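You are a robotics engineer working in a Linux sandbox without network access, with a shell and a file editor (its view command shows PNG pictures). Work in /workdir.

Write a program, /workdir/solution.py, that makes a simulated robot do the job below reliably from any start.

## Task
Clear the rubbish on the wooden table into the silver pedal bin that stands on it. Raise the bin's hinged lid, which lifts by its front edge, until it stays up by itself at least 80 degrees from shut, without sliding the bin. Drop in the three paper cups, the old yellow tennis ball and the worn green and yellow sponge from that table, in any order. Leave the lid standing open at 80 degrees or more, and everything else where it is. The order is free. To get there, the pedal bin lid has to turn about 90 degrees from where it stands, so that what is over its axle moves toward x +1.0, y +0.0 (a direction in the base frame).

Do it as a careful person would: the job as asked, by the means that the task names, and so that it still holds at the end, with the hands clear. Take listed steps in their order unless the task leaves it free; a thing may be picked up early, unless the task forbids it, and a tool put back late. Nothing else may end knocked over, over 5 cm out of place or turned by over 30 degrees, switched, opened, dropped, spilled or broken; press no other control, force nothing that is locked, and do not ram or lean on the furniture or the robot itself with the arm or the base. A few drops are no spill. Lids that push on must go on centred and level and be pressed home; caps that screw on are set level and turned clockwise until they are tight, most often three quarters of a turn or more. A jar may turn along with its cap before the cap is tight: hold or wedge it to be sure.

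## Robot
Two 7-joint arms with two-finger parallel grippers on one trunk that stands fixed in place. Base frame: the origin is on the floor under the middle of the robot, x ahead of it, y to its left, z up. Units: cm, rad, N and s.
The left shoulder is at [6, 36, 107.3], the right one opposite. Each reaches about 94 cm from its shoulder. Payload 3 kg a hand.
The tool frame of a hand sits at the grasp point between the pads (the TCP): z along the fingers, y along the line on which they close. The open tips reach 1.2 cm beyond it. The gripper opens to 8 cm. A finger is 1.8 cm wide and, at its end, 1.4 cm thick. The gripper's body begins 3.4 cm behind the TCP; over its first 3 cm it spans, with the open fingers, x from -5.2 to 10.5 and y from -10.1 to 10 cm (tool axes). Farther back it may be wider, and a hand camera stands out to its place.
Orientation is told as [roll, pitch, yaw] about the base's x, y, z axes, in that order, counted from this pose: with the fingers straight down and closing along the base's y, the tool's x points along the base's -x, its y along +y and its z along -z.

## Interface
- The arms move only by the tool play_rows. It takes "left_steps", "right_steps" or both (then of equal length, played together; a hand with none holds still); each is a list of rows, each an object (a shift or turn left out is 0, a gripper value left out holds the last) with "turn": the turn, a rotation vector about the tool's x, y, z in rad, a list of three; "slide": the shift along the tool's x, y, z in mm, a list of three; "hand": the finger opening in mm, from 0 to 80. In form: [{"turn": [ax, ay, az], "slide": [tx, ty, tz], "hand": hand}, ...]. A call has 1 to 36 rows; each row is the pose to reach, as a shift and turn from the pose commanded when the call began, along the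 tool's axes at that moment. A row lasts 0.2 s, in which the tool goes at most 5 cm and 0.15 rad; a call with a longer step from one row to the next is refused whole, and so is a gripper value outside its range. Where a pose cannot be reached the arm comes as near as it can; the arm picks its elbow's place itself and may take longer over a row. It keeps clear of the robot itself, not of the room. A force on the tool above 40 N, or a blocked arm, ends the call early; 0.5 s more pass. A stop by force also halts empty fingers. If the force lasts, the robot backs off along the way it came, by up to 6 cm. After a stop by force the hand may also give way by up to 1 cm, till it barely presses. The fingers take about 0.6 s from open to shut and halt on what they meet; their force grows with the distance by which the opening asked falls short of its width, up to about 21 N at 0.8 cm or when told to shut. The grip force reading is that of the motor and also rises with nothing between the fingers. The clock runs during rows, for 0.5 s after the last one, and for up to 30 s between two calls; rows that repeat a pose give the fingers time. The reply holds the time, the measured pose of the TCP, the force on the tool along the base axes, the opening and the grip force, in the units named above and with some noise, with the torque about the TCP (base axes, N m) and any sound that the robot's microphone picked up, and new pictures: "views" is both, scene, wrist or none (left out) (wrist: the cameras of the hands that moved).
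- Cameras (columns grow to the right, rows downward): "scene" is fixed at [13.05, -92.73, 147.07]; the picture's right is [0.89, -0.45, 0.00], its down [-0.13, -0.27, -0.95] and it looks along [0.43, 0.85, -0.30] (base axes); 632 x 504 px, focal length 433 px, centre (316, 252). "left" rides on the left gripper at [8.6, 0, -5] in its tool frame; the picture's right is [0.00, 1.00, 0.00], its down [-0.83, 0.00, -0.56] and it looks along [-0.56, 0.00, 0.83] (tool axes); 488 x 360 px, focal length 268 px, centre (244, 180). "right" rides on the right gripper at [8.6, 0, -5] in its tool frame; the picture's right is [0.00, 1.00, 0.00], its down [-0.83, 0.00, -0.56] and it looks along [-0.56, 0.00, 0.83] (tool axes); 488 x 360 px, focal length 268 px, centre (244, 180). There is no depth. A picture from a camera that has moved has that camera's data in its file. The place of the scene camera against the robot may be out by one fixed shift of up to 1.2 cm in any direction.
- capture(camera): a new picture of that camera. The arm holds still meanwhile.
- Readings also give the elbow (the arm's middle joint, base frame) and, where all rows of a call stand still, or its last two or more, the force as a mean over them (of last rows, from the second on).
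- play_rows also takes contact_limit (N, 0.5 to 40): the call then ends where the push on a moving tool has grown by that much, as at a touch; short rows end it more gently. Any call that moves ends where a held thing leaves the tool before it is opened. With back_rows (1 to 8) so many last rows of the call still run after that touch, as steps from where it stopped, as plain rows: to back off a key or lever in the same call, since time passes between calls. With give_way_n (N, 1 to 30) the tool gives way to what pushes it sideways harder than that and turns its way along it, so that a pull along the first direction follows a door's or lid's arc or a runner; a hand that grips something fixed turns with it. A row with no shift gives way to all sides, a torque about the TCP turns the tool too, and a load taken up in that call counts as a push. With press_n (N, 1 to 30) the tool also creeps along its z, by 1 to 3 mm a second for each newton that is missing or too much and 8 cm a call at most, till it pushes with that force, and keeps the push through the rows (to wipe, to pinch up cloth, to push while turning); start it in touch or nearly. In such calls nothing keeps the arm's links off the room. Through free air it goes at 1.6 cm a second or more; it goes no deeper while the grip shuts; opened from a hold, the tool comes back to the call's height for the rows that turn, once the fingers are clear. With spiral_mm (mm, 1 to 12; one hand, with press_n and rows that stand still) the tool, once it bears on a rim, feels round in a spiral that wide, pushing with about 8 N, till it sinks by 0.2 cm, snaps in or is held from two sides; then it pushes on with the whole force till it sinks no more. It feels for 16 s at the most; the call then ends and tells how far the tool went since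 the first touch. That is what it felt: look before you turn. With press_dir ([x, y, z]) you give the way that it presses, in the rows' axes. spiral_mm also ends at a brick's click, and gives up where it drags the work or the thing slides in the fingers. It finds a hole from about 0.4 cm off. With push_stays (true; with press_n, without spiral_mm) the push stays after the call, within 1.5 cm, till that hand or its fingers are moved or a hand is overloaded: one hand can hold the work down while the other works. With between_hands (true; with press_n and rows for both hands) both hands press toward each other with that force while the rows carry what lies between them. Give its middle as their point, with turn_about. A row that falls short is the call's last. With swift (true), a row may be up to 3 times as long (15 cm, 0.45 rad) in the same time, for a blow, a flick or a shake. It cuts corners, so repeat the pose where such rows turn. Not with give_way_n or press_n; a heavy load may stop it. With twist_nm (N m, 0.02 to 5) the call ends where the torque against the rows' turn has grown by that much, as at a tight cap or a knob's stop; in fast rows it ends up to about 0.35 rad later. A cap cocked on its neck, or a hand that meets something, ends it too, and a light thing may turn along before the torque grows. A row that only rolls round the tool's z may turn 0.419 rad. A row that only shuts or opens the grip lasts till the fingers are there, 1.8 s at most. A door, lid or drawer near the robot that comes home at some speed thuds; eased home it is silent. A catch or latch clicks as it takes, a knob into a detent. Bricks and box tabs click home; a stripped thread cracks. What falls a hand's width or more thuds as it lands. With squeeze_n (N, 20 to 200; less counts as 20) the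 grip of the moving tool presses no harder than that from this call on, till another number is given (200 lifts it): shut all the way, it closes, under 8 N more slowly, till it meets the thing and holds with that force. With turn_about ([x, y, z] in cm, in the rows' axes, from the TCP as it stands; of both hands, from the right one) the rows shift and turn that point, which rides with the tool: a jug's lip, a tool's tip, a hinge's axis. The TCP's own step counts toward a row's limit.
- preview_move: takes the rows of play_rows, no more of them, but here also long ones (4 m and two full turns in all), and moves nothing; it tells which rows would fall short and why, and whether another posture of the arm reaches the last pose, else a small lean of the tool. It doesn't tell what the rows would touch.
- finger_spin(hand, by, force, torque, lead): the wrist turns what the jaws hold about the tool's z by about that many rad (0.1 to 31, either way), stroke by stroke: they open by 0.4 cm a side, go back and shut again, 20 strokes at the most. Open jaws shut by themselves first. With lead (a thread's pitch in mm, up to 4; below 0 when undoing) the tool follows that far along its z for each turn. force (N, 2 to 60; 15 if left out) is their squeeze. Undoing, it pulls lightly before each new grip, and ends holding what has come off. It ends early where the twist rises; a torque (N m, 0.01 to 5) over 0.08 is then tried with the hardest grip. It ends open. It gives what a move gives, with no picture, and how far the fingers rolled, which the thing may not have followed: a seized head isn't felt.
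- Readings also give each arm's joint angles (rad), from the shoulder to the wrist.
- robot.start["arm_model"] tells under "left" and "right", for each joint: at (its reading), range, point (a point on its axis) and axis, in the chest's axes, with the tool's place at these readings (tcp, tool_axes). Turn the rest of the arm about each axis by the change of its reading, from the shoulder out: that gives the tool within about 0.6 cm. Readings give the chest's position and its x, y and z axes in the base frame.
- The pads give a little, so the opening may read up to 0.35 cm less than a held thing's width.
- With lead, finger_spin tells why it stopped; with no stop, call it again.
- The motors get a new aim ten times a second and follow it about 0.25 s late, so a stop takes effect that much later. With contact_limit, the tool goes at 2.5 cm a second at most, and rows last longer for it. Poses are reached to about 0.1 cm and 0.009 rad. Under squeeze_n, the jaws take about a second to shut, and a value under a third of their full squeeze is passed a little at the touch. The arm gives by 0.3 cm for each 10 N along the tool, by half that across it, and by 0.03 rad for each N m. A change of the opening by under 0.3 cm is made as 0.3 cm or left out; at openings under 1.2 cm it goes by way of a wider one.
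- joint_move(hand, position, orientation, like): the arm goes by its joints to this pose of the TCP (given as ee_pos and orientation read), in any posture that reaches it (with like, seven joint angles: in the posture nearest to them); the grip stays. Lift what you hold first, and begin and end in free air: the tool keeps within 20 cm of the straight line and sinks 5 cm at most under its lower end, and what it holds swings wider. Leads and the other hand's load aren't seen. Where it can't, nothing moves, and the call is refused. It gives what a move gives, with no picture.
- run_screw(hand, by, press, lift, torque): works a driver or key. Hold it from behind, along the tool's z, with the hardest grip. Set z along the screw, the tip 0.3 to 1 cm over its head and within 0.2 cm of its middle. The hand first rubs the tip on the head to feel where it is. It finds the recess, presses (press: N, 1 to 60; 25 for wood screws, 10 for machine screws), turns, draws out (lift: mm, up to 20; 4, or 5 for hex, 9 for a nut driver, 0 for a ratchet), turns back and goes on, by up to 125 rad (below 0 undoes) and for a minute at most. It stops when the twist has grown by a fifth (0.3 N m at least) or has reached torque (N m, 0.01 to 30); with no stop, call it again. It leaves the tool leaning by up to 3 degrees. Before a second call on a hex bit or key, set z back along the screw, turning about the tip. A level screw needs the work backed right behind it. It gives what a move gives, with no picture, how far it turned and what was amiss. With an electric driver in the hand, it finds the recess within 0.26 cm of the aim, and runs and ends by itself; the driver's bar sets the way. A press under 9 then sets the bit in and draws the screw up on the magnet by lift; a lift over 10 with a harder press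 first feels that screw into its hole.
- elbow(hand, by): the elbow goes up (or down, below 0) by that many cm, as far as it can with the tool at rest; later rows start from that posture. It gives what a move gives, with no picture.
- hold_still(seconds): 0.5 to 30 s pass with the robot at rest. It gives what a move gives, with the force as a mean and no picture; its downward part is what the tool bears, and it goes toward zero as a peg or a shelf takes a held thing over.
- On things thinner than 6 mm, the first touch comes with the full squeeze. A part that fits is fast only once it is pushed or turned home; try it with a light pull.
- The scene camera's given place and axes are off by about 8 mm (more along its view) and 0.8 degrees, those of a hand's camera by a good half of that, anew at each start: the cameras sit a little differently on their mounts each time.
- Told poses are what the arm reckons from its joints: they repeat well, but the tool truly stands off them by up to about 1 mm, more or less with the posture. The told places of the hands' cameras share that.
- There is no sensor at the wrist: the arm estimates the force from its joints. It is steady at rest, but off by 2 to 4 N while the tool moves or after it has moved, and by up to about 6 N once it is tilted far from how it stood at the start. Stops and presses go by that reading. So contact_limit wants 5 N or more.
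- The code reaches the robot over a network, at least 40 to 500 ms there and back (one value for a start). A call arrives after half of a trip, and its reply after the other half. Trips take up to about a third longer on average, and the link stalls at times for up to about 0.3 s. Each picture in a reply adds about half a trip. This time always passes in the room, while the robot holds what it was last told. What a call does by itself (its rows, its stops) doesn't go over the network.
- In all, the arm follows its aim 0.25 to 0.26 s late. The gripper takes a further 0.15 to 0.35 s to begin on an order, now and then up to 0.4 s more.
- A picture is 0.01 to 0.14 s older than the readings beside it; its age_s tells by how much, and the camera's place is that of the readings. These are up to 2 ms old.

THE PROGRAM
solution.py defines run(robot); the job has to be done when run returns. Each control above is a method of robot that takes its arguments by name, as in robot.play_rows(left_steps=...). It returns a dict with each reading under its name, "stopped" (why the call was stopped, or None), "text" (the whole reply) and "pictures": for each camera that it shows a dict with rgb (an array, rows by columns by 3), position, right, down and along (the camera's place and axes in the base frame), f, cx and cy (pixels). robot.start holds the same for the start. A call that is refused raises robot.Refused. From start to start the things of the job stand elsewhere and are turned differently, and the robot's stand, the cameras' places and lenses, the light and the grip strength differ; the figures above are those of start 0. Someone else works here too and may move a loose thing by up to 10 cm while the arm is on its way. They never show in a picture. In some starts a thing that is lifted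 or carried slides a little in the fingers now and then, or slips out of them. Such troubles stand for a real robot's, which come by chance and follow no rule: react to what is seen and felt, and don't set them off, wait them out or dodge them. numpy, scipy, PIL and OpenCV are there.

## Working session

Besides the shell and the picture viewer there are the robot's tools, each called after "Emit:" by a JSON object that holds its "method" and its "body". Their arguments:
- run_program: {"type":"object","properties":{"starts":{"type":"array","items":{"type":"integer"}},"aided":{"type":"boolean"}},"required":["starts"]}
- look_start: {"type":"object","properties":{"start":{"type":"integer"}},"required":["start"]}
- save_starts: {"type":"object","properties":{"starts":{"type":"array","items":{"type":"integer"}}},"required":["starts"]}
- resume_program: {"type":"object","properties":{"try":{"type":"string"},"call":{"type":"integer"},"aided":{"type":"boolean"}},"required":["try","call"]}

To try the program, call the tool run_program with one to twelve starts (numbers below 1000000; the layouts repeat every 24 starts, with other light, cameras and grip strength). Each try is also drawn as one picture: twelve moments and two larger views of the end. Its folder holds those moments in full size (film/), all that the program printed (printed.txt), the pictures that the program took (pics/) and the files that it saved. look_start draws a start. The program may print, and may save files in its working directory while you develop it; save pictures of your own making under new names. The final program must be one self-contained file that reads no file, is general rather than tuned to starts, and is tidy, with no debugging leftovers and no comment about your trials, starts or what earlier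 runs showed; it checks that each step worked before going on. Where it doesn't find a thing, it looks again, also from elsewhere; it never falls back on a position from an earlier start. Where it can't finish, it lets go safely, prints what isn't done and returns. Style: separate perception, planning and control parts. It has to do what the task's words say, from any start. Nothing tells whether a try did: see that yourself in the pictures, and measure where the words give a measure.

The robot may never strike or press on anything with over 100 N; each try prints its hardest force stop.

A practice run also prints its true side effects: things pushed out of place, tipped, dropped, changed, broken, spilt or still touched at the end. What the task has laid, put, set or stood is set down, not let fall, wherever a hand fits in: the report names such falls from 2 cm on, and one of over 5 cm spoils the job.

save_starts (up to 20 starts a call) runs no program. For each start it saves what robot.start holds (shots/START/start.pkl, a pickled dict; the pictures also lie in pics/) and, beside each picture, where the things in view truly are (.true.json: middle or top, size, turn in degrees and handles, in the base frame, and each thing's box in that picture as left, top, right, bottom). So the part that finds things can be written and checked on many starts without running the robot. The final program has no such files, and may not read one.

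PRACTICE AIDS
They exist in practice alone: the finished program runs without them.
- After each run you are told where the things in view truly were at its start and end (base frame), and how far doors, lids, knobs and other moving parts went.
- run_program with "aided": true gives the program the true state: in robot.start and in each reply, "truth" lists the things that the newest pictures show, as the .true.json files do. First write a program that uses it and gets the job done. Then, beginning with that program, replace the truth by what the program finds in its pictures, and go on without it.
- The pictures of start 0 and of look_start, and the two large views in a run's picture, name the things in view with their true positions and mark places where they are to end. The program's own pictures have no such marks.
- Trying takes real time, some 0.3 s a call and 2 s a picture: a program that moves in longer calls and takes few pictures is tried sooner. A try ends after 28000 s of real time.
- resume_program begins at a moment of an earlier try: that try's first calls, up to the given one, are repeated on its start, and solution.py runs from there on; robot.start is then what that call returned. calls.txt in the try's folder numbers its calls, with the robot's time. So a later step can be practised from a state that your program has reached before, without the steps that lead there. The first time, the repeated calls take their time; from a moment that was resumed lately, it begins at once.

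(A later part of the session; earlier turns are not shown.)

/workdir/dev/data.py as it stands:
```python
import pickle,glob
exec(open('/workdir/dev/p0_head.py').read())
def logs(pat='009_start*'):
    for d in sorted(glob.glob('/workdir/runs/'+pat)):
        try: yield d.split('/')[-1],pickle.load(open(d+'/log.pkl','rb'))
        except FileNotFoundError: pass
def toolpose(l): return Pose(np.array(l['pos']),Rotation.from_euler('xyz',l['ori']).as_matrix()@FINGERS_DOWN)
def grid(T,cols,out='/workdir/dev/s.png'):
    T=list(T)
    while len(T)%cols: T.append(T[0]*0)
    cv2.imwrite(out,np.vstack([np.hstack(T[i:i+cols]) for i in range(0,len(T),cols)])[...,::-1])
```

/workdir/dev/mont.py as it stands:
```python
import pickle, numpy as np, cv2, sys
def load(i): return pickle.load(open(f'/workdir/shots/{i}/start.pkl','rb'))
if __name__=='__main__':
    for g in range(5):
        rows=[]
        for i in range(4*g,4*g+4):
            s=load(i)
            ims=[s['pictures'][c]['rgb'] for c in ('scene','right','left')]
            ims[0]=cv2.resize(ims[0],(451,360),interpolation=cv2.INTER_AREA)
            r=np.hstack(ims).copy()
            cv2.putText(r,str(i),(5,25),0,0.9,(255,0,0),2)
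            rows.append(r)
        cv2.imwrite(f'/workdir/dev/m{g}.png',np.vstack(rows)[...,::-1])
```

View /workdir/dev/s.png

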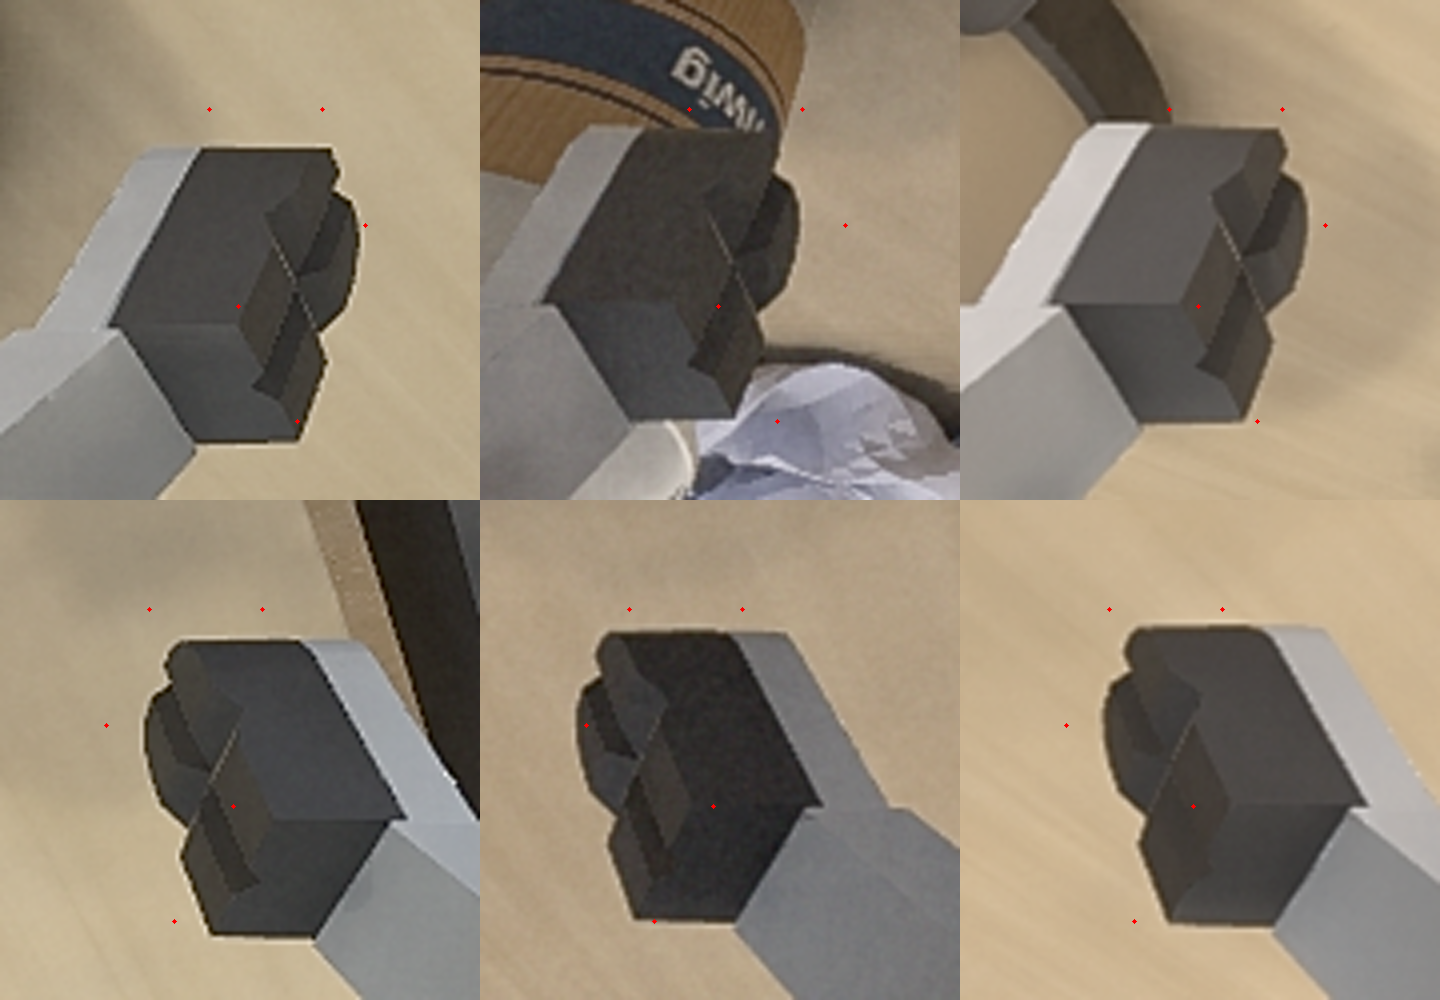

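```bash
cd /workdir/dev; cat > f2.py <<'E'
from data import *
from mont import load
def feats(rgb):
    L=np.log(cv2.GaussianBlur(rgb.astype(np.float32),(0,0),0.7)+6)
    F=np.dstack([L.mean(2),L[...,0]-L[...,1],L[...,2]-L[...,1]])
    m=(F[...,1]>0.02)&(F[...,1]<0.4)&(F[...,2]<-0.12)&(F[...,2]>-0.8)&(F[...,0]>4.2)
    t=np.median(F[m],0); return F-t,t
T=[]
pics=[load(14)['pictures']['right'],load(13)['pictures']['right'],load(1)['pictures']['right']]
LL=dict(logs())
pics+=[[l for l in LL['009_start7'] if l['tag']=='survey'][0]['pic'],[l for l in LL['009_start9'] if l['tag']=='look'][1]['pic']]
for p in pics:
    F,t=feats(p['rgb']); print(np.round(t,2))
    T+=[p['rgb']]+[cv2.applyColorMap(np.clip(128+F[...,k]*s,0,255).astype(np.uint8),cv2.COLORMAP_TURBO)[...,::-1] for k,s in((1,400),(2,250))]
grid(T,3)
E
python3 f2.py
```

```text
[ 5.07  0.1  -0.23]
[ 4.66  0.14 -0.27]
[ 4.68  0.17 -0.23]
[ 4.85  0.13 -0.26]
[ 4.74  0.09 -0.21]
```

View /workdir/dev/s.png

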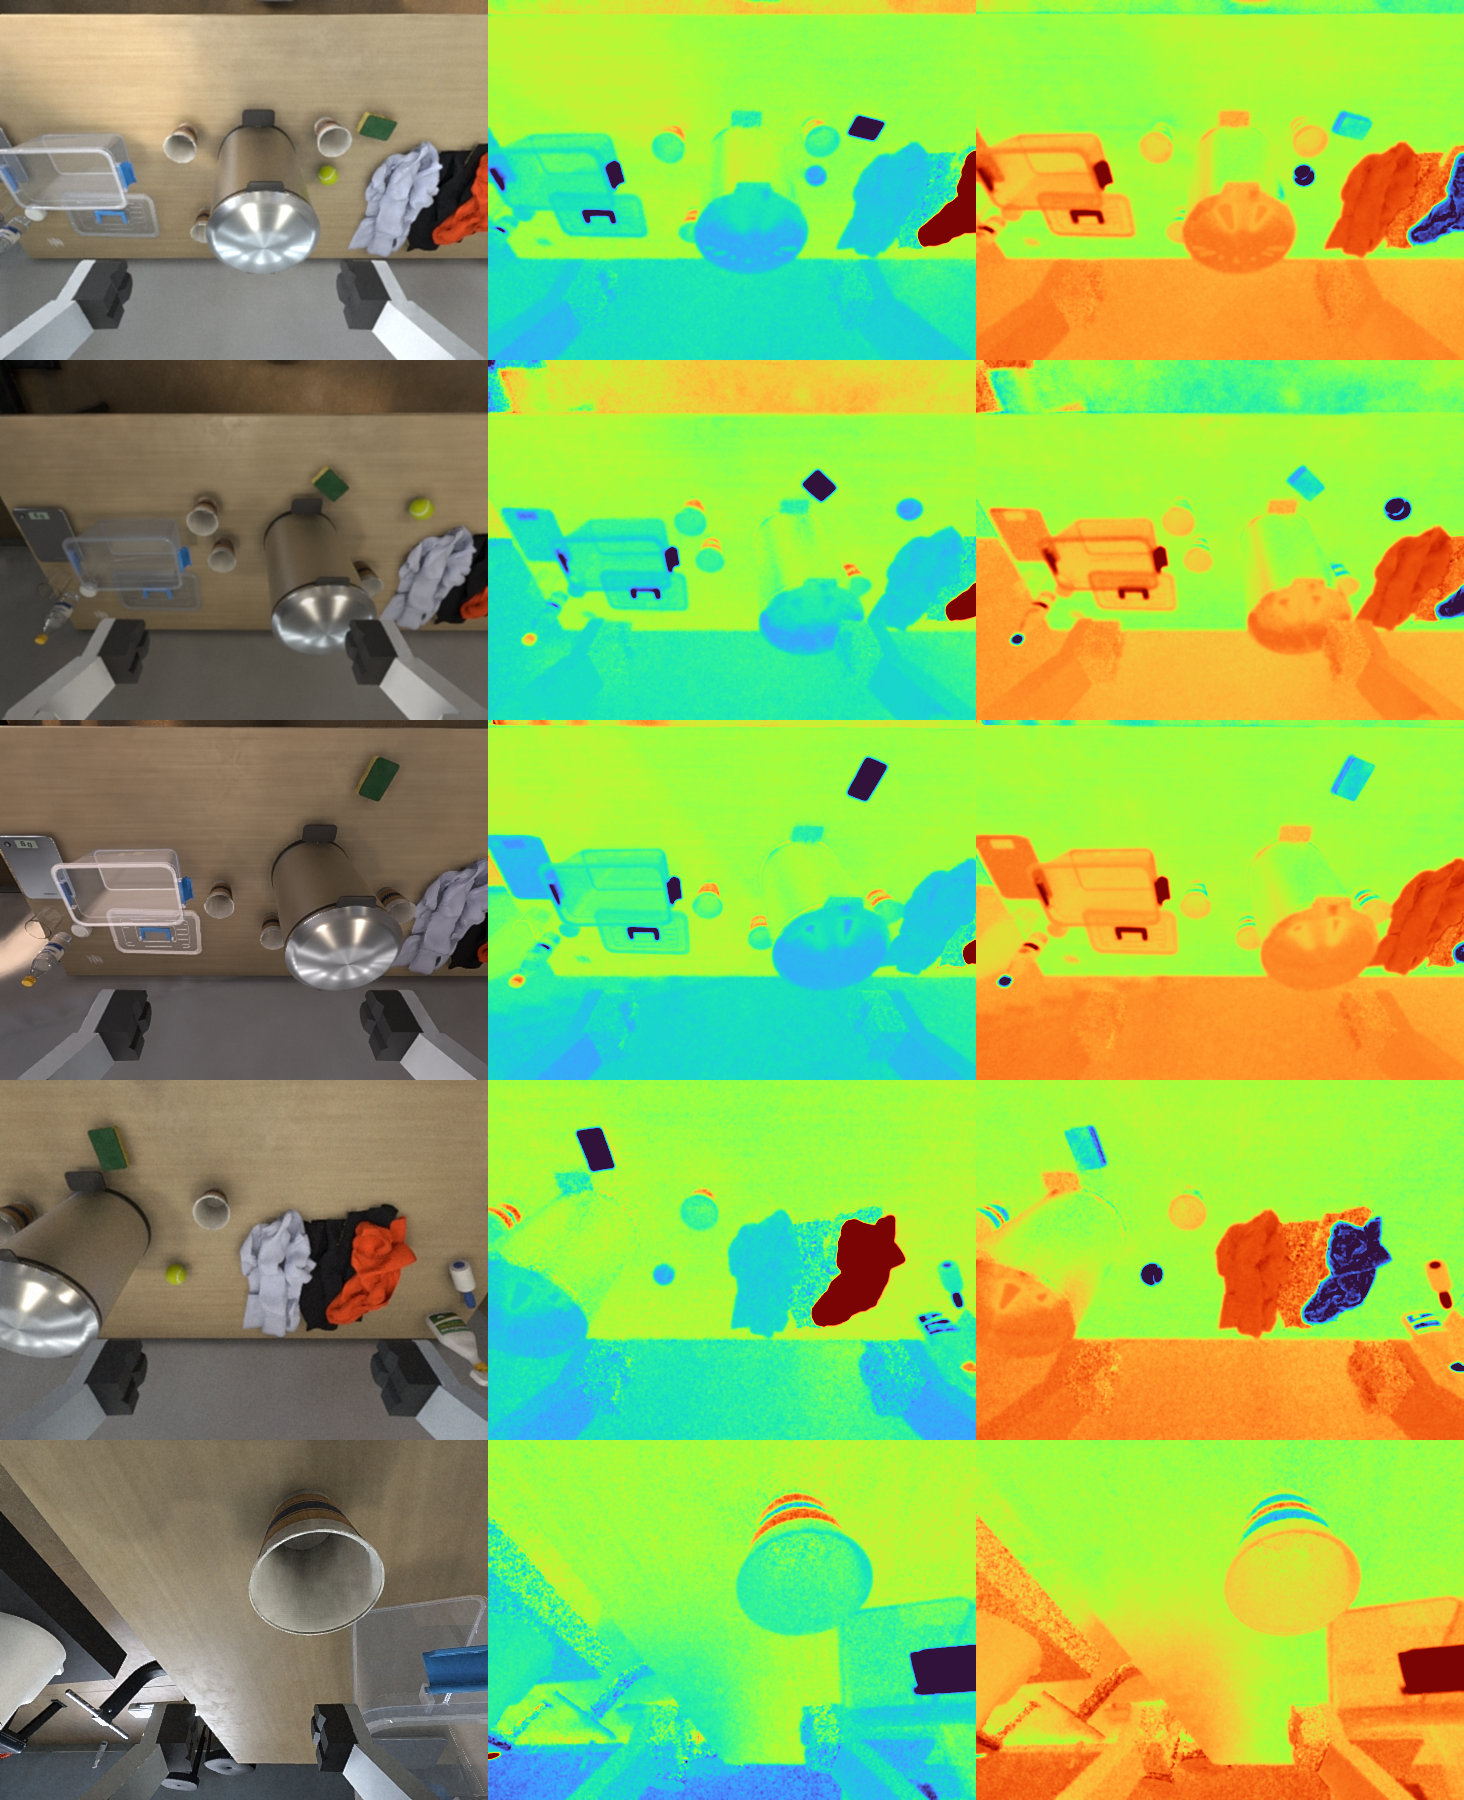

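```bash
cd /workdir; ls; ls dev runs shots; cat dev/p0_head.py
```

```text
dev
pics
runs
shots
solution.py
start0
dev:
base.py
data.py
e1.py
e2.py
e3.py
e4.py
e5.py
e6.py
e7.py
f1.py
f2.py
k.py
m0.png
m1.png
m2.png
m3.png
m4.png
mont.py
ov.py
ov2.py
p0_head.py
p2_plan.py
p3_ctl.py
post.py
s.png
sheet.py
spy.py
tp.py
tr.py
z.png
z.py

runs:
002_start6
003_start6
004_start0
005_start6
006_start1
007_start0
007_start1
008_start1
009_start10
009_start2
009_start3
009_start4
009_start5
009_start7
009_start8
009_start9

shots:
0
1
10
11
12
13
14
15
16
17
18
19
2
3
4
5
6
7
8
9
"""Raise the pedal bin's lid and drop the rubbish from the table into the bin.

The program has four parts: perception (pictures to poses), planning (poses to collision-free
tool paths), control (paths to calls of the robot) and the job that ties them together.
Lengths are in cm, angles in rad and places in the base frame unless a name says otherwise.
"""
from dataclasses import dataclass, replace
from itertools import product

import cv2
import numpy as np
from scipy import ndimage, optimize
from scipy.spatial.transform import Rotation

# ======================================================================================
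# The things of the job, and geometry shared by all parts
# ======================================================================================

RUBBISH = {"cup": 3, "ball": 1, "sponge": 1}
HANDS = ("left", "right")
SIDE = {"left": 1.0, "right": -1.0}

TABLE_Z = 76.0
BIN_RADIUS, BIN_HEIGHT = 12.5, 34.5
RIM_Z = TABLE_Z + BIN_HEIGHT
HINGE_BACK, HINGE_Z = 12.5, RIM_Z + 0.4
TAB_REACH, TAB_WIDTH = 27.6, 7.0            # from the hinge to the tab's front edge; across it
CUP_HEIGHT, CUP_MOUTH, CUP_FOOT = 11.2, 4.45, 3.0
BALL_RADIUS = 3.3
SPONGE_HALF = np.array([4.7, 3.15, 1.6])

LID_AIM, LID_ENOUGH = np.radians(89), np.radians(83)

UP = np.array([0.0, 0.0, 1.0])
FINGERS_DOWN = np.diag([-1.0, 1.0, -1.0])


def unit(v):
    return v / np.linalg.norm(v, axis=-1, keepdims=True)


def level(azimuth):
    """The level unit vector at that azimuth."""
    return np.stack([np.cos(azimuth), np.sin(azimuth), np.zeros_like(azimuth)], axis=-1)


def azimuth_of(v):
    return np.arctan2(v[..., 1], v[..., 0])


def turn(vector):
    """The matrices of rotation vectors, of any leading shape."""
    vector = np.array(vector, float)
    return Rotation.from_rotvec(vector.reshape(-1, 3)).as_matrix().reshape(*vector.shape, 3)


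def turn_between(a, b):
    """The rotation vectors, in a's own axes, that take the frames a to the frames b."""
    change = np.swapaxes(a, -1, -2) @ b
    return Rotation.from_matrix(change.reshape(-1, 3, 3)).as_rotvec().reshape(change.shape[:-1])


def frame(z, y):
    """The frame, axes as columns, with that z axis and its y axis as near to y as can be."""
    z = unit(np.asarray(z, float))
    x = unit(np.cross(y, z))
    return np.stack([x, np.cross(z, x), z], axis=-1)


def pointing(azimuth, pitch, roll=0.0):
    """Tool axes: the fingers lean by pitch from straight down toward azimuth, then roll."""
    return turn(azimuth * UP) @ turn([0, -pitch, 0]) @ FINGERS_DOWN @ turn(roll * UP)


@dataclass
class Pose:
    """A place and a frame; both may have leading axes that run over many poses."""
    place: np.ndarray
    axes: np.ndarray

    def __getitem__(self, index):
        return Pose(self.place[index], self.axes[index])

    def shifted(self, by):
        return Pose(self.place + by, self.axes)

    def backed(self, distance):
        return self.shifted(-distance * self.axes[..., 2])

    def to_base(self, points):
        return self.place[..., None, :] + np.asarray(points) @ np.swapaxes(self.axes, -1, -2)

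    def to_own(self, points):
        return (points - self.place) @ self.axes

    def toward(self, other, share):
        return Pose(self.place + share * (other.place - self.place),
                    self.axes @ turn(share * turn_between(self.axes, other.axes)))

    @staticmethod
    def stack(poses):
        return Pose(np.array([p.place for p in poses]), np.array([p.axes for p in poses]))


@dataclass
class Thing:
    """A piece of rubbish. A cup's z axis runs from foot to mouth, a sponge's x along its length."""
    kind: str
    pose: Pose
    score: float = 1.0


@dataclass
class Bin:
    """The bin: the middle of its foot, the azimuth from its tab to its hinge, the lid's angle."""
    foot: np.ndarray
    heading: float
    lid_angle: float = 0.0

    @property
    def pose(self):
        return Pose(self.foot, turn(self.heading * UP))

    def lid(self, angle=None):
        """The lid's frame, at the hinge: the tab lies along -x and the dome is on the +z side."""
        angle = self.lid_angle if angle is None else angle
        hinge = self.pose.to_base([[HINGE_BACK, 0, HINGE_Z - TABLE_Z]])[0]
        return Pose(hinge, self.pose.axes @ turn([0, angle, 0]))
```

```bash
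cd /workdir/dev; cat p2_plan.py
```

```text
# ======================================================================================
# Planning
# ======================================================================================

TIP_CORNER = np.array([-0.9, 0.0, 1.2])     # of the shut fingers, on the side away from the camera
LOOK_BACK = 13.0                            # how far before a grasp the hand stops to look
CARRY_Z = RIM_Z + 14.0
MIN_GAP = 0.5

# The hand and the last link as balls in the tool's axes: x, y, z, radius.
HAND_BALLS = np.array(
    [[0, y, -5.9, 2.6] for y in np.linspace(-7.7, 7.7, 7)]
    + [[0, y, -4.9, 1.5] for y in (-8.9, 8.9)]
    + [[0, y, -8.6, 3.3] for y in np.linspace(-7.2, 7.2, 5)]
    + [[0, y, -12.5, 2.8] for y in (-6.5, 6.5)]
    + [[-3.0, 0, -6.8, 3.0], [5.5, 0, -7.8, 1.4], [9.2, 0, -6.0, 2.3]]
    + [[0, 0, z, 5.0] for z in (-13.0, -17.0, -21.0, -25.0)])


def finger_balls(opening):
    return np.array([[0, side * (opening / 2 + out), z, radius] for side in (-1, 1)
                     for out, z, radius in ((0.7, 0.3, 1.0), (1.4, -2.0, 1.3))])


def load_balls(thing, tool):
    """The thing as balls in the axes of a tool that holds it."""
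    balls = {"cup": [[0, 0, -3.0, 4.0], [0, 0, 0, 4.0], [0, 0, 3.0, 5.2]],
             "ball": [[0, 0, 0, BALL_RADIUS]],
             "sponge": [[-2.2, 0, 0, 4.2], [2.2, 0, 0, 4.2]]}[thing.kind]
    balls = np.array(balls, float)
    centres = (thing.pose.to_base(balls[:, :3]) - tool.place[..., None, :]) @ tool.axes
    return np.concatenate([centres, np.broadcast_to(balls[:, 3:], (*centres.shape[:-1], 1))], -1)


def outside_by(*excess):
    """The signed distance from a solid, given how far a point exceeds each of its extents."""
    excess = np.array(excess)
    return np.sqrt((np.maximum(excess, 0) ** 2).sum(0)) + np.minimum(excess.max(0), 0)


def distance_to_thing(thing, points):
    x, y, z = np.moveaxis(thing.pose.to_own(points), -1, 0)
    if thing.kind == "ball":
        return np.sqrt(x * x + y * y + z * z) - BALL_RADIUS
    if thing.kind == "sponge":
        return outside_by(*(np.abs(v) - half for v, half in zip((x, y, z), SPONGE_HALF)))
    return outside_by(np.hypot(x, y) - cup_radius(z), np.abs(z) - CUP_HEIGHT / 2)


def cup_radius(z):
    return np.interp(z, [-CUP_HEIGHT / 2, CUP_HEIGHT / 2], [CUP_FOOT, CUP_MOUTH])


def distance_to_bin(bin_, points):
    x, y, z = np.moveaxis(bin_.pose.to_own(points), -1, 0)
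    wall = outside_by(np.abs(np.hypot(x, y) - BIN_RADIUS + 0.6) - 0.6, z - BIN_HEIGHT)
    pedal = outside_by(np.abs(x + BIN_RADIUS + 2.5) - 3.0, np.abs(y) - 4.5, z - 5.0)
    return np.minimum(wall, pedal)


def distance_to_lid(lid, points):
    x, y, z = np.moveaxis(lid.to_own(points), -1, 0)
    dome = outside_by(np.hypot(x + HINGE_BACK, y) - BIN_RADIUS, np.abs(z - 1.3) - 1.9)
    tab = outside_by(np.abs(x + TAB_REACH - 2) - 2, np.abs(y) - TAB_WIDTH / 2, np.abs(z) - 0.5)
    return np.minimum(dome, tab)


class Arm:
    """The kinematics of one arm, for many postures at once."""

    def __init__(self, hand, start):
        model, chest = start["arm_model"][hand], np.array(start["chest axes"])
        self.hand = hand
        self.zero = np.array(model["at"])
        self.low, self.high = np.array(model["range"]).T
        self.points = start["chest position"] + np.array(model["point"]) @ chest
        self.joint_axes = unit(np.array(model["axis"]) @ chest)
        self.tool = Pose(start["chest position"] + np.array(model["tcp"]) @ chest,
                         (np.array(model["tool_axes"]) @ chest).T)
        self.shoulder = self.points[0]

    def forward(self, q):
        """The tool's pose, and a point and the direction of each joint's axis."""
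        axes, shift = np.eye(3), np.zeros((*q.shape[:-1], 3))
        points, directions = [], []
        for i, (point, axis) in enumerate(zip(self.points, self.joint_axes)):
            points.append(axes @ point + shift)
            axes = axes @ turn((q[..., i, None] - self.zero[i]) * axis)
            directions.append(axes @ axis)
            shift = points[-1] - axes @ point
        tool = Pose(axes @ self.tool.place + shift, axes @ self.tool.axes)
        return tool, np.stack(points, -2), np.stack(directions, -2)

    def step(self, q, aim, rounds=2):
        """Postures at the aim by the least joint motion from q, which is how the robot moves."""
        for _ in range(rounds):
            tool, points, directions = self.forward(q)
            swing = np.cross(directions, tool.place[..., None, :] - points) / 100
            jacobian = np.concatenate([swing, directions], -1)
            error = np.concatenate([(aim.place - tool.place)[..., None] / 100,
                                    tool.axes @ turn_between(tool.axes, aim.axes)[..., None]], -2)
            gram = np.swapaxes(jacobian, -1, -2) @ jacobian + 1e-5 * np.eye(6)
            q = q + np.clip((jacobian @ np.linalg.solve(gram, error))[..., 0], -0.6, 0.6)
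        return q

    def follow(self, q, stations, steps):
        """The postures along straight legs through the stations; time is the second last axis."""
        here, track = self.forward(q)[0], []
        for station, count in zip(stations, steps):
            for share in np.arange(1, count + 1) / count:
                q = self.step(q, here.toward(station, share))
                track.append(q)
            here = station
        return np.stack(track, -2)

    def strain(self, track):
        """How near each track comes to a joint stop, a singularity or a full fold: 1 is too near."""
        stops = np.minimum(track - self.low, self.high - track).min(-1)
        elbow = track[..., 3]
        jump = np.abs(np.diff(track, axis=-2)).max((-1, -2))
        worst = np.maximum.reduce([(0.5 - stops) / 0.42, (1.2 - elbow) / 0.45, (elbow - 2.5) / 0.35])
        return np.maximum(np.maximum(worst.max(-1), (jump - 0.3) / 0.4), 0)

    def link_balls(self, q):
        """The tool's pose, and the centres and radii of balls round the links before the hand."""
        tool, points, directions = self.forward(q)
        shoulder, upper, elbow, wrist = (points[..., i, :] for i in (0, 2, 3, 4))
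        forearm = directions[..., 4, :] * np.sign(
            np.sum(directions[..., 4, :] * (wrist - elbow), -1, keepdims=True))
        elbow_axis, inward = directions[..., 3, :], -SIDE[self.hand] * directions[..., 5, :]
        balls = [((shoulder + upper) / 2, 6.5), (upper, 6.5),
                 (elbow - 6 * elbow_axis, 6.8), (elbow + 6 * elbow_axis, 6.8)]
        balls += [(wrist - back * forearm + aside * inward, radius) for back, aside, radius in
                  ((31, 0, 6.3), (24, 0, 6), (17, 5, 5), (9, 8, 4.5), (0, 8, 5.8), (0, 1, 5.8))]
        return tool, np.stack([b[0] for b in balls], -2), np.array([b[1] for b in balls])

    def balls(self, q):
        """Centres and radii for the whole arm but its fingers."""
        tool, centres, radii = self.link_balls(q)
        return (np.concatenate([centres, tool.to_base(HAND_BALLS[:, :3])], -2),
                np.concatenate([radii, HAND_BALLS[:, 3]]))

    def ready_pose(self):
        """Where the hand waits, out of the other's way, with its half of the table in view."""
        return Pose(self.shoulder + [25, 0, 35], pointing(0.0, 0.0))

    def ready_postures(self):
        """The postures at the ready pose with the elbow upright, swung in and swung out."""
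        seeds = np.array([[swing, -0.7, -swing, 1.6, -swing / 2, 2.2, 0.0]
                          for swing in (0.0, 0.5, -0.5, 1.0)])
        return self.step(seeds, self.ready_pose(), rounds=15)


@dataclass
class Scene:
    """All that one arm has to keep clear of."""
    bin: Bin
    things: list
    clutter: object
    other_arm: tuple

    def gap(self, centres, radii):
        """The least gap of each set of balls to the table, the bin's body and the rubbish."""
        distance = np.minimum(centres[..., 2] - TABLE_Z + 1.5, distance_to_bin(self.bin, centres))
        for thing in self.things:
            distance = np.minimum(distance, distance_to_thing(thing, centres))
        return (distance - radii).min(-1)

    def gap_with_lid(self, centres, radii):
        lid = (distance_to_lid(self.bin.lid(), centres) - radii).min(-1)
        return np.minimum(self.gap(centres, radii), lid)

    def clutter_gap(self, centres, radii):
        return (self.clutter.distance(centres) - radii).min(-1)

    def robot_gap(self, arm, centres, radii):
        """The least gap to the other arm, the camera post and the feet of both arms."""
        x, y, z = np.moveaxis(centres, -1, 0)
        post = outside_by(np.hypot(x + 14, y) - 9, z - 150) - radii
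        out, up = np.hypot(x - arm.shoulder[0], np.abs(y) - abs(arm.shoulder[1])), z - arm.shoulder[2]
        feet = np.minimum(outside_by(out - 9, up), np.hypot(out, up) - 13) - radii
        gap = np.minimum(post.min(-1), feet[..., 6:].min(-1))
        for centre, radius in zip(*self.other_arm):
            if radius > 3.2:
                apart = np.linalg.norm(centres - centre, axis=-1) - radii - radius
                gap = np.minimum(gap, apart.min(-1) - 3)
        return gap


def gap_cost(gap, wanted=4.0):
    """Nothing for a wide gap, more and more for a narrow one, infinite for too narrow a one."""
    return np.where(gap < MIN_GAP, np.inf, 4 * np.maximum(1 - gap / wanted, 0) ** 2)


def clutter_cost(gap):
    """The clutter map overstates what stands about, so entering it is dear but not ruled out."""
    return 0.8 * np.maximum(2.5 - gap, 0) + 2.0 * np.maximum(-gap, 0)


def track_cost(arm, track, scene, extra_balls):
    """The cost of each track; extra_balls are fingers or a load, in the tool's axes."""
    centres, radii = arm.balls(track)
    strain = arm.strain(track)
    cost = (np.where(strain > 1, np.inf, 2 * strain ** 2)
            + gap_cost(scene.gap_with_lid(centres, radii).min(-1))
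            + gap_cost(scene.robot_gap(arm, centres, radii).min(-1))
            + clutter_cost(scene.clutter_gap(centres, radii).min(-1))
            + 0.1 * np.abs(np.diff(track, axis=-2)).sum(-2).max(-1))
    if extra_balls is not None:
        tool = arm.forward(track)[0]
        centres = tool.to_base(extra_balls[..., None, :, :3])
        cost += gap_cost(scene.gap_with_lid(centres, extra_balls[..., None, :, 3]).min(-1), 1.5)
    return cost


@dataclass
class Route:
    """Tool poses to pass in straight legs, from a posture of one arm."""
    hand: str
    posture: np.ndarray
    stations: list
    cost: float
    end_posture: np.ndarray
    opening: float = 0.0


def lid_stations(bin_, azimuths, pitches):
    """Poses of the shut fingertips: over, before and under the tab, along its arc, then away."""
    def under_tab(angle, below):
        share = angle / LID_AIM
        axes = pointing(*(first + share * (last - first) for first, last in (azimuths, pitches)))
        below += abs(axes[:, 2] @ bin_.pose.axes[:, 1]) * share
        corner = bin_.lid(angle).to_base([[1.8 - TAB_REACH, 0, -below]])[0]
        return Pose(corner - axes @ TIP_CORNER, axes)

    hook = under_tab(0.0, 2.5)
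    before = hook.shifted(-5 * level(bin_.heading))
    arc = [under_tab(angle, 0.2) for angle in np.linspace(0, LID_AIM, 16)]
    return [before.shifted(12 * UP), before, hook, *arc, arc[-1].backed(14), before.shifted(22 * UP)]


def plan_lid(arm, scene):
    """The best way for this arm to raise the lid, or None."""
    bin_ = scene.bin
    outward = azimuth_of(bin_.lid().place - arm.shoulder) - bin_.heading
    styles = list(product(np.radians([-20, -10, 0, 10, 20]), [0, 0.5 * outward, outward],
                          np.radians([50, 58, 66]), np.radians([65, 80, 95]), arm.ready_postures()))
    routes = [lid_stations(bin_, bin_.heading + np.array(s[:2]), s[2:4]) for s in styles]
    stations = [Pose.stack(poses) for poses in zip(*routes)]
    postures = np.array([s[4] for s in styles])
    track = arm.follow(postures, stations, [8, 3, 1] + [1] * 16 + [3, 5])
    centres, radii = arm.balls(track)
    strain = arm.strain(track)
    cost = (np.where(strain > 1, np.inf, 2 * strain ** 2)
            + gap_cost(scene.gap(centres, radii).min(-1))
            + gap_cost(scene.robot_gap(arm, centres, radii).min(-1))
            + [4 * s[0] ** 2 + s[1] ** 2 + 4 * (s[2] - 1.05) ** 2 + (s[3] - 1.4) ** 2 for s in styles])
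    best = np.argmin(cost)
    if np.isinf(cost[best]):
        return None
    return Route(arm.hand, postures[best], routes[best], cost[best], track[best, -1])


def grasps_for(thing):
    """Tool poses that can hold the thing, the opening to come with, and a cost for each."""
    centre, own = thing.pose.place, thing.pose.axes
    poses, costs = [], []

    def add(point, depth, closing, pitches, leans):
        for flip, pitch, lean in product((1, -1), np.radians(pitches), np.radians(leans)):
            axes = frame(-UP, flip * closing) @ turn([flip * lean, 0, 0]) @ turn([0, pitch, 0])
            poses.append(Pose(point + depth * axes[:, 2], axes))
            costs.append(1.5 * pitch ** 2 + 8 * (lean - np.radians(leans[0])) ** 2)

    opening = 8.0
    if thing.kind == "ball":
        for azimuth in np.radians(np.arange(0, 180, 15)):
            add(centre, -0.35, level(azimuth), range(-50, 51, 10), (0, -10, 10, -20, 20))
    elif thing.kind == "sponge":
        across = own[:, 1] if abs(own[2, 1]) < 0.7 else own[:, 2]
        for along in (0, -1.5, 1.5):
            add(centre + along * own[:, 0] + 0.3 * UP, 0, across, range(-50, 51, 10), (0, -7, 7))
    elif own[2, 2] > 0.7:
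        opening = 4.5
        for azimuth in np.radians(np.arange(0, 360, 15)):
            rim = centre + (CUP_MOUTH - 0.2) * level(azimuth) + CUP_HEIGHT / 2 * UP
            add(rim, 1.4, level(azimuth), range(-40, 41, 10), (-5, -15, 5))
    else:
        add(centre - 2.0 * own[:, 2], -0.4, np.cross(UP, own[:, 2]), range(-50, 51, 10), (0, -8, 8))
    return Pose.stack(poses), opening, np.array(costs)


def staging_pose(arm, bin_, grasp):
    """High over a grasp, within easy reach and to the side of the bin."""
    flat = np.array([1.0, 1.0, 0.0])
    out = (grasp.place - arm.shoulder) * flat
    place = arm.shoulder * flat + unit(out) * np.clip(np.linalg.norm(out, axis=-1, keepdims=True), 36, 58)
    aside = (place - bin_.foot) * flat
    place = bin_.foot * flat + unit(aside) * np.maximum(np.linalg.norm(aside, axis=-1, keepdims=True), 27)
    return Pose(place + CARRY_Z * UP, grasp.axes)


def pick_stations(arm, bin_, grasp):
    """Staging pose, looking pose, grasp, lifted a little, staging pose."""
    staging = staging_pose(arm, bin_, grasp)
    return [staging, grasp.backed(LOOK_BACK), grasp, grasp.shifted(13 * UP), staging]


def grasp_cost(scene, thing, grasps, opening):
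    """What the hand alone risks on the last stretch to each grasp."""
    fingers = finger_balls(opening)
    gap, finger_gap, clutter_gap = np.inf, np.inf, np.inf
    for pose in (grasps, grasps.backed(3), grasps.backed(7)):
        hand, tips = pose.to_base(HAND_BALLS[:, :3]), pose.to_base(fingers[:, :3])
        gap = np.minimum(gap, scene.gap_with_lid(hand, HAND_BALLS[:, 3]))
        finger_gap = np.minimum(finger_gap, scene.gap(tips, fingers[:, 3]))
        clutter_gap = np.minimum(clutter_gap, scene.clutter_gap(hand, HAND_BALLS[:, 3]))
    own_gap = (distance_to_thing(thing, grasps.to_base(HAND_BALLS[:, :3])) - HAND_BALLS[:, 3]).min(-1)
    tips_z = grasps.to_base(fingers[:, :3])[..., 2] - fingers[:, 3]
    sound = (own_gap > 0.2) & (tips_z.min(-1) > TABLE_Z + 0.4)
    return (np.where(sound, 0, np.inf) + gap_cost(gap) + gap_cost(finger_gap, 2.0)
            + clutter_cost(clutter_gap))


def plan_picks(arm, scene, thing, tries=100):
    """Routes on which this arm picks the thing up, the best first. The scene lacks that thing."""
    grasps, opening, style = grasps_for(thing)
    hand_cost = style + grasp_cost(scene, thing, grasps, opening)
    wrist = grasps.backed(20.7).place - arm.shoulder
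    stretch = np.hypot(np.hypot(wrist[:, 0], wrist[:, 1]) - 8.8, wrist[:, 2])
    rank = (hand_cost + np.maximum(stretch - 67, 0) + np.maximum(28 - stretch, 0)
            + 0.3 * np.linalg.norm(turn_between(arm.ready_pose().axes, grasps.axes), axis=-1))
    chosen = [i for i in np.argsort(rank)[:tries] if rank[i] < np.inf and stretch[i] < 76]
    if not chosen:
        return []
    ready = arm.ready_postures()
    index, postures = np.repeat(chosen, len(ready)), np.tile(ready, (len(chosen), 1))
    stations = pick_stations(arm, scene.bin, grasps[index])
    track = arm.follow(postures, stations, [8, 7, 2, 2, 7])
    cost = hand_cost[index] + track_cost(arm, track, scene, None)
    tools = arm.forward(track[:, 18:])[0]
    load = load_balls(thing, grasps[index])[:, None]
    gap = replace(scene, things=[]).gap_with_lid(tools.to_base(load[..., :3]), load[..., 3])
    cost += np.where(gap.min(-1) < -1, np.inf, 0)
    return [Route(arm.hand, postures[i], [s[i] for s in stations], cost[i], track[i, -1], opening)
            for i in np.argsort(cost)[:5] if cost[i] < np.inf]


def plan_drop(arm, scene, posture, load, opening):
    """The best route from this posture to let the load go low over the bin's mouth, or None."""
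    foot = scene.bin.foot
    outward = azimuth_of(foot - arm.shoulder)
    axes = np.array([pointing(outward + swing, pitch, roll) for swing, pitch, roll in product(
        (-0.5, 0.0, 0.5), np.radians([5, 20, 32, 44]), np.radians(np.arange(0, 360, 30)))])
    middle = (load[0, :3] + load[-1, :3]) / 2
    mouth = foot - 1.5 * level(scene.bin.heading) + BIN_HEIGHT * UP
    release = Pose(mouth - axes @ middle, axes)
    hand = np.vstack([HAND_BALLS, finger_balls(opening)])
    rise = RIM_Z + 2.0 - (release.to_base(hand[:, :3])[..., 2] - hand[:, 3]).min(-1)
    release = release.shifted(rise[:, None] * UP)
    lowest = (release.to_base(load[:, :3])[..., 2] - load[:, 3]).min(-1)
    over = release.shifted(np.maximum(RIM_Z + 4.5 - lowest, 2.0)[:, None] * UP)
    start = arm.forward(posture)[0]
    outside = Pose(over.place - 9 * level(outward), over.axes)
    stations = [outside, over, release]
    track = arm.follow(np.tile(posture, (len(axes), 1)), stations, [8, 2, 2])
    cost = (track_cost(arm, track, scene, load) + 0.1 * rise
            + 0.6 * np.linalg.norm(turn_between(start.axes, axes), axis=-1)
            + 3 * (1 + axes[:, 2, 2]))
    best = np.argmin(cost)
    if np.isinf(cost[best]):
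        return None
    return Route(arm.hand, posture, [s[best] for s in stations], cost[best], track[best, -1])


def plan_disposal(arm, scene, thing):
    """The best pick route for the thing that can be followed by a drop, or None."""
    for route in plan_picks(arm, scene, thing):
        drop = plan_drop(arm, scene, route.end_posture, load_balls(thing, route.stations[2]),
                         route.opening)
        if drop:
            return replace(route, cost=route.cost + drop.cost)
    return None
```

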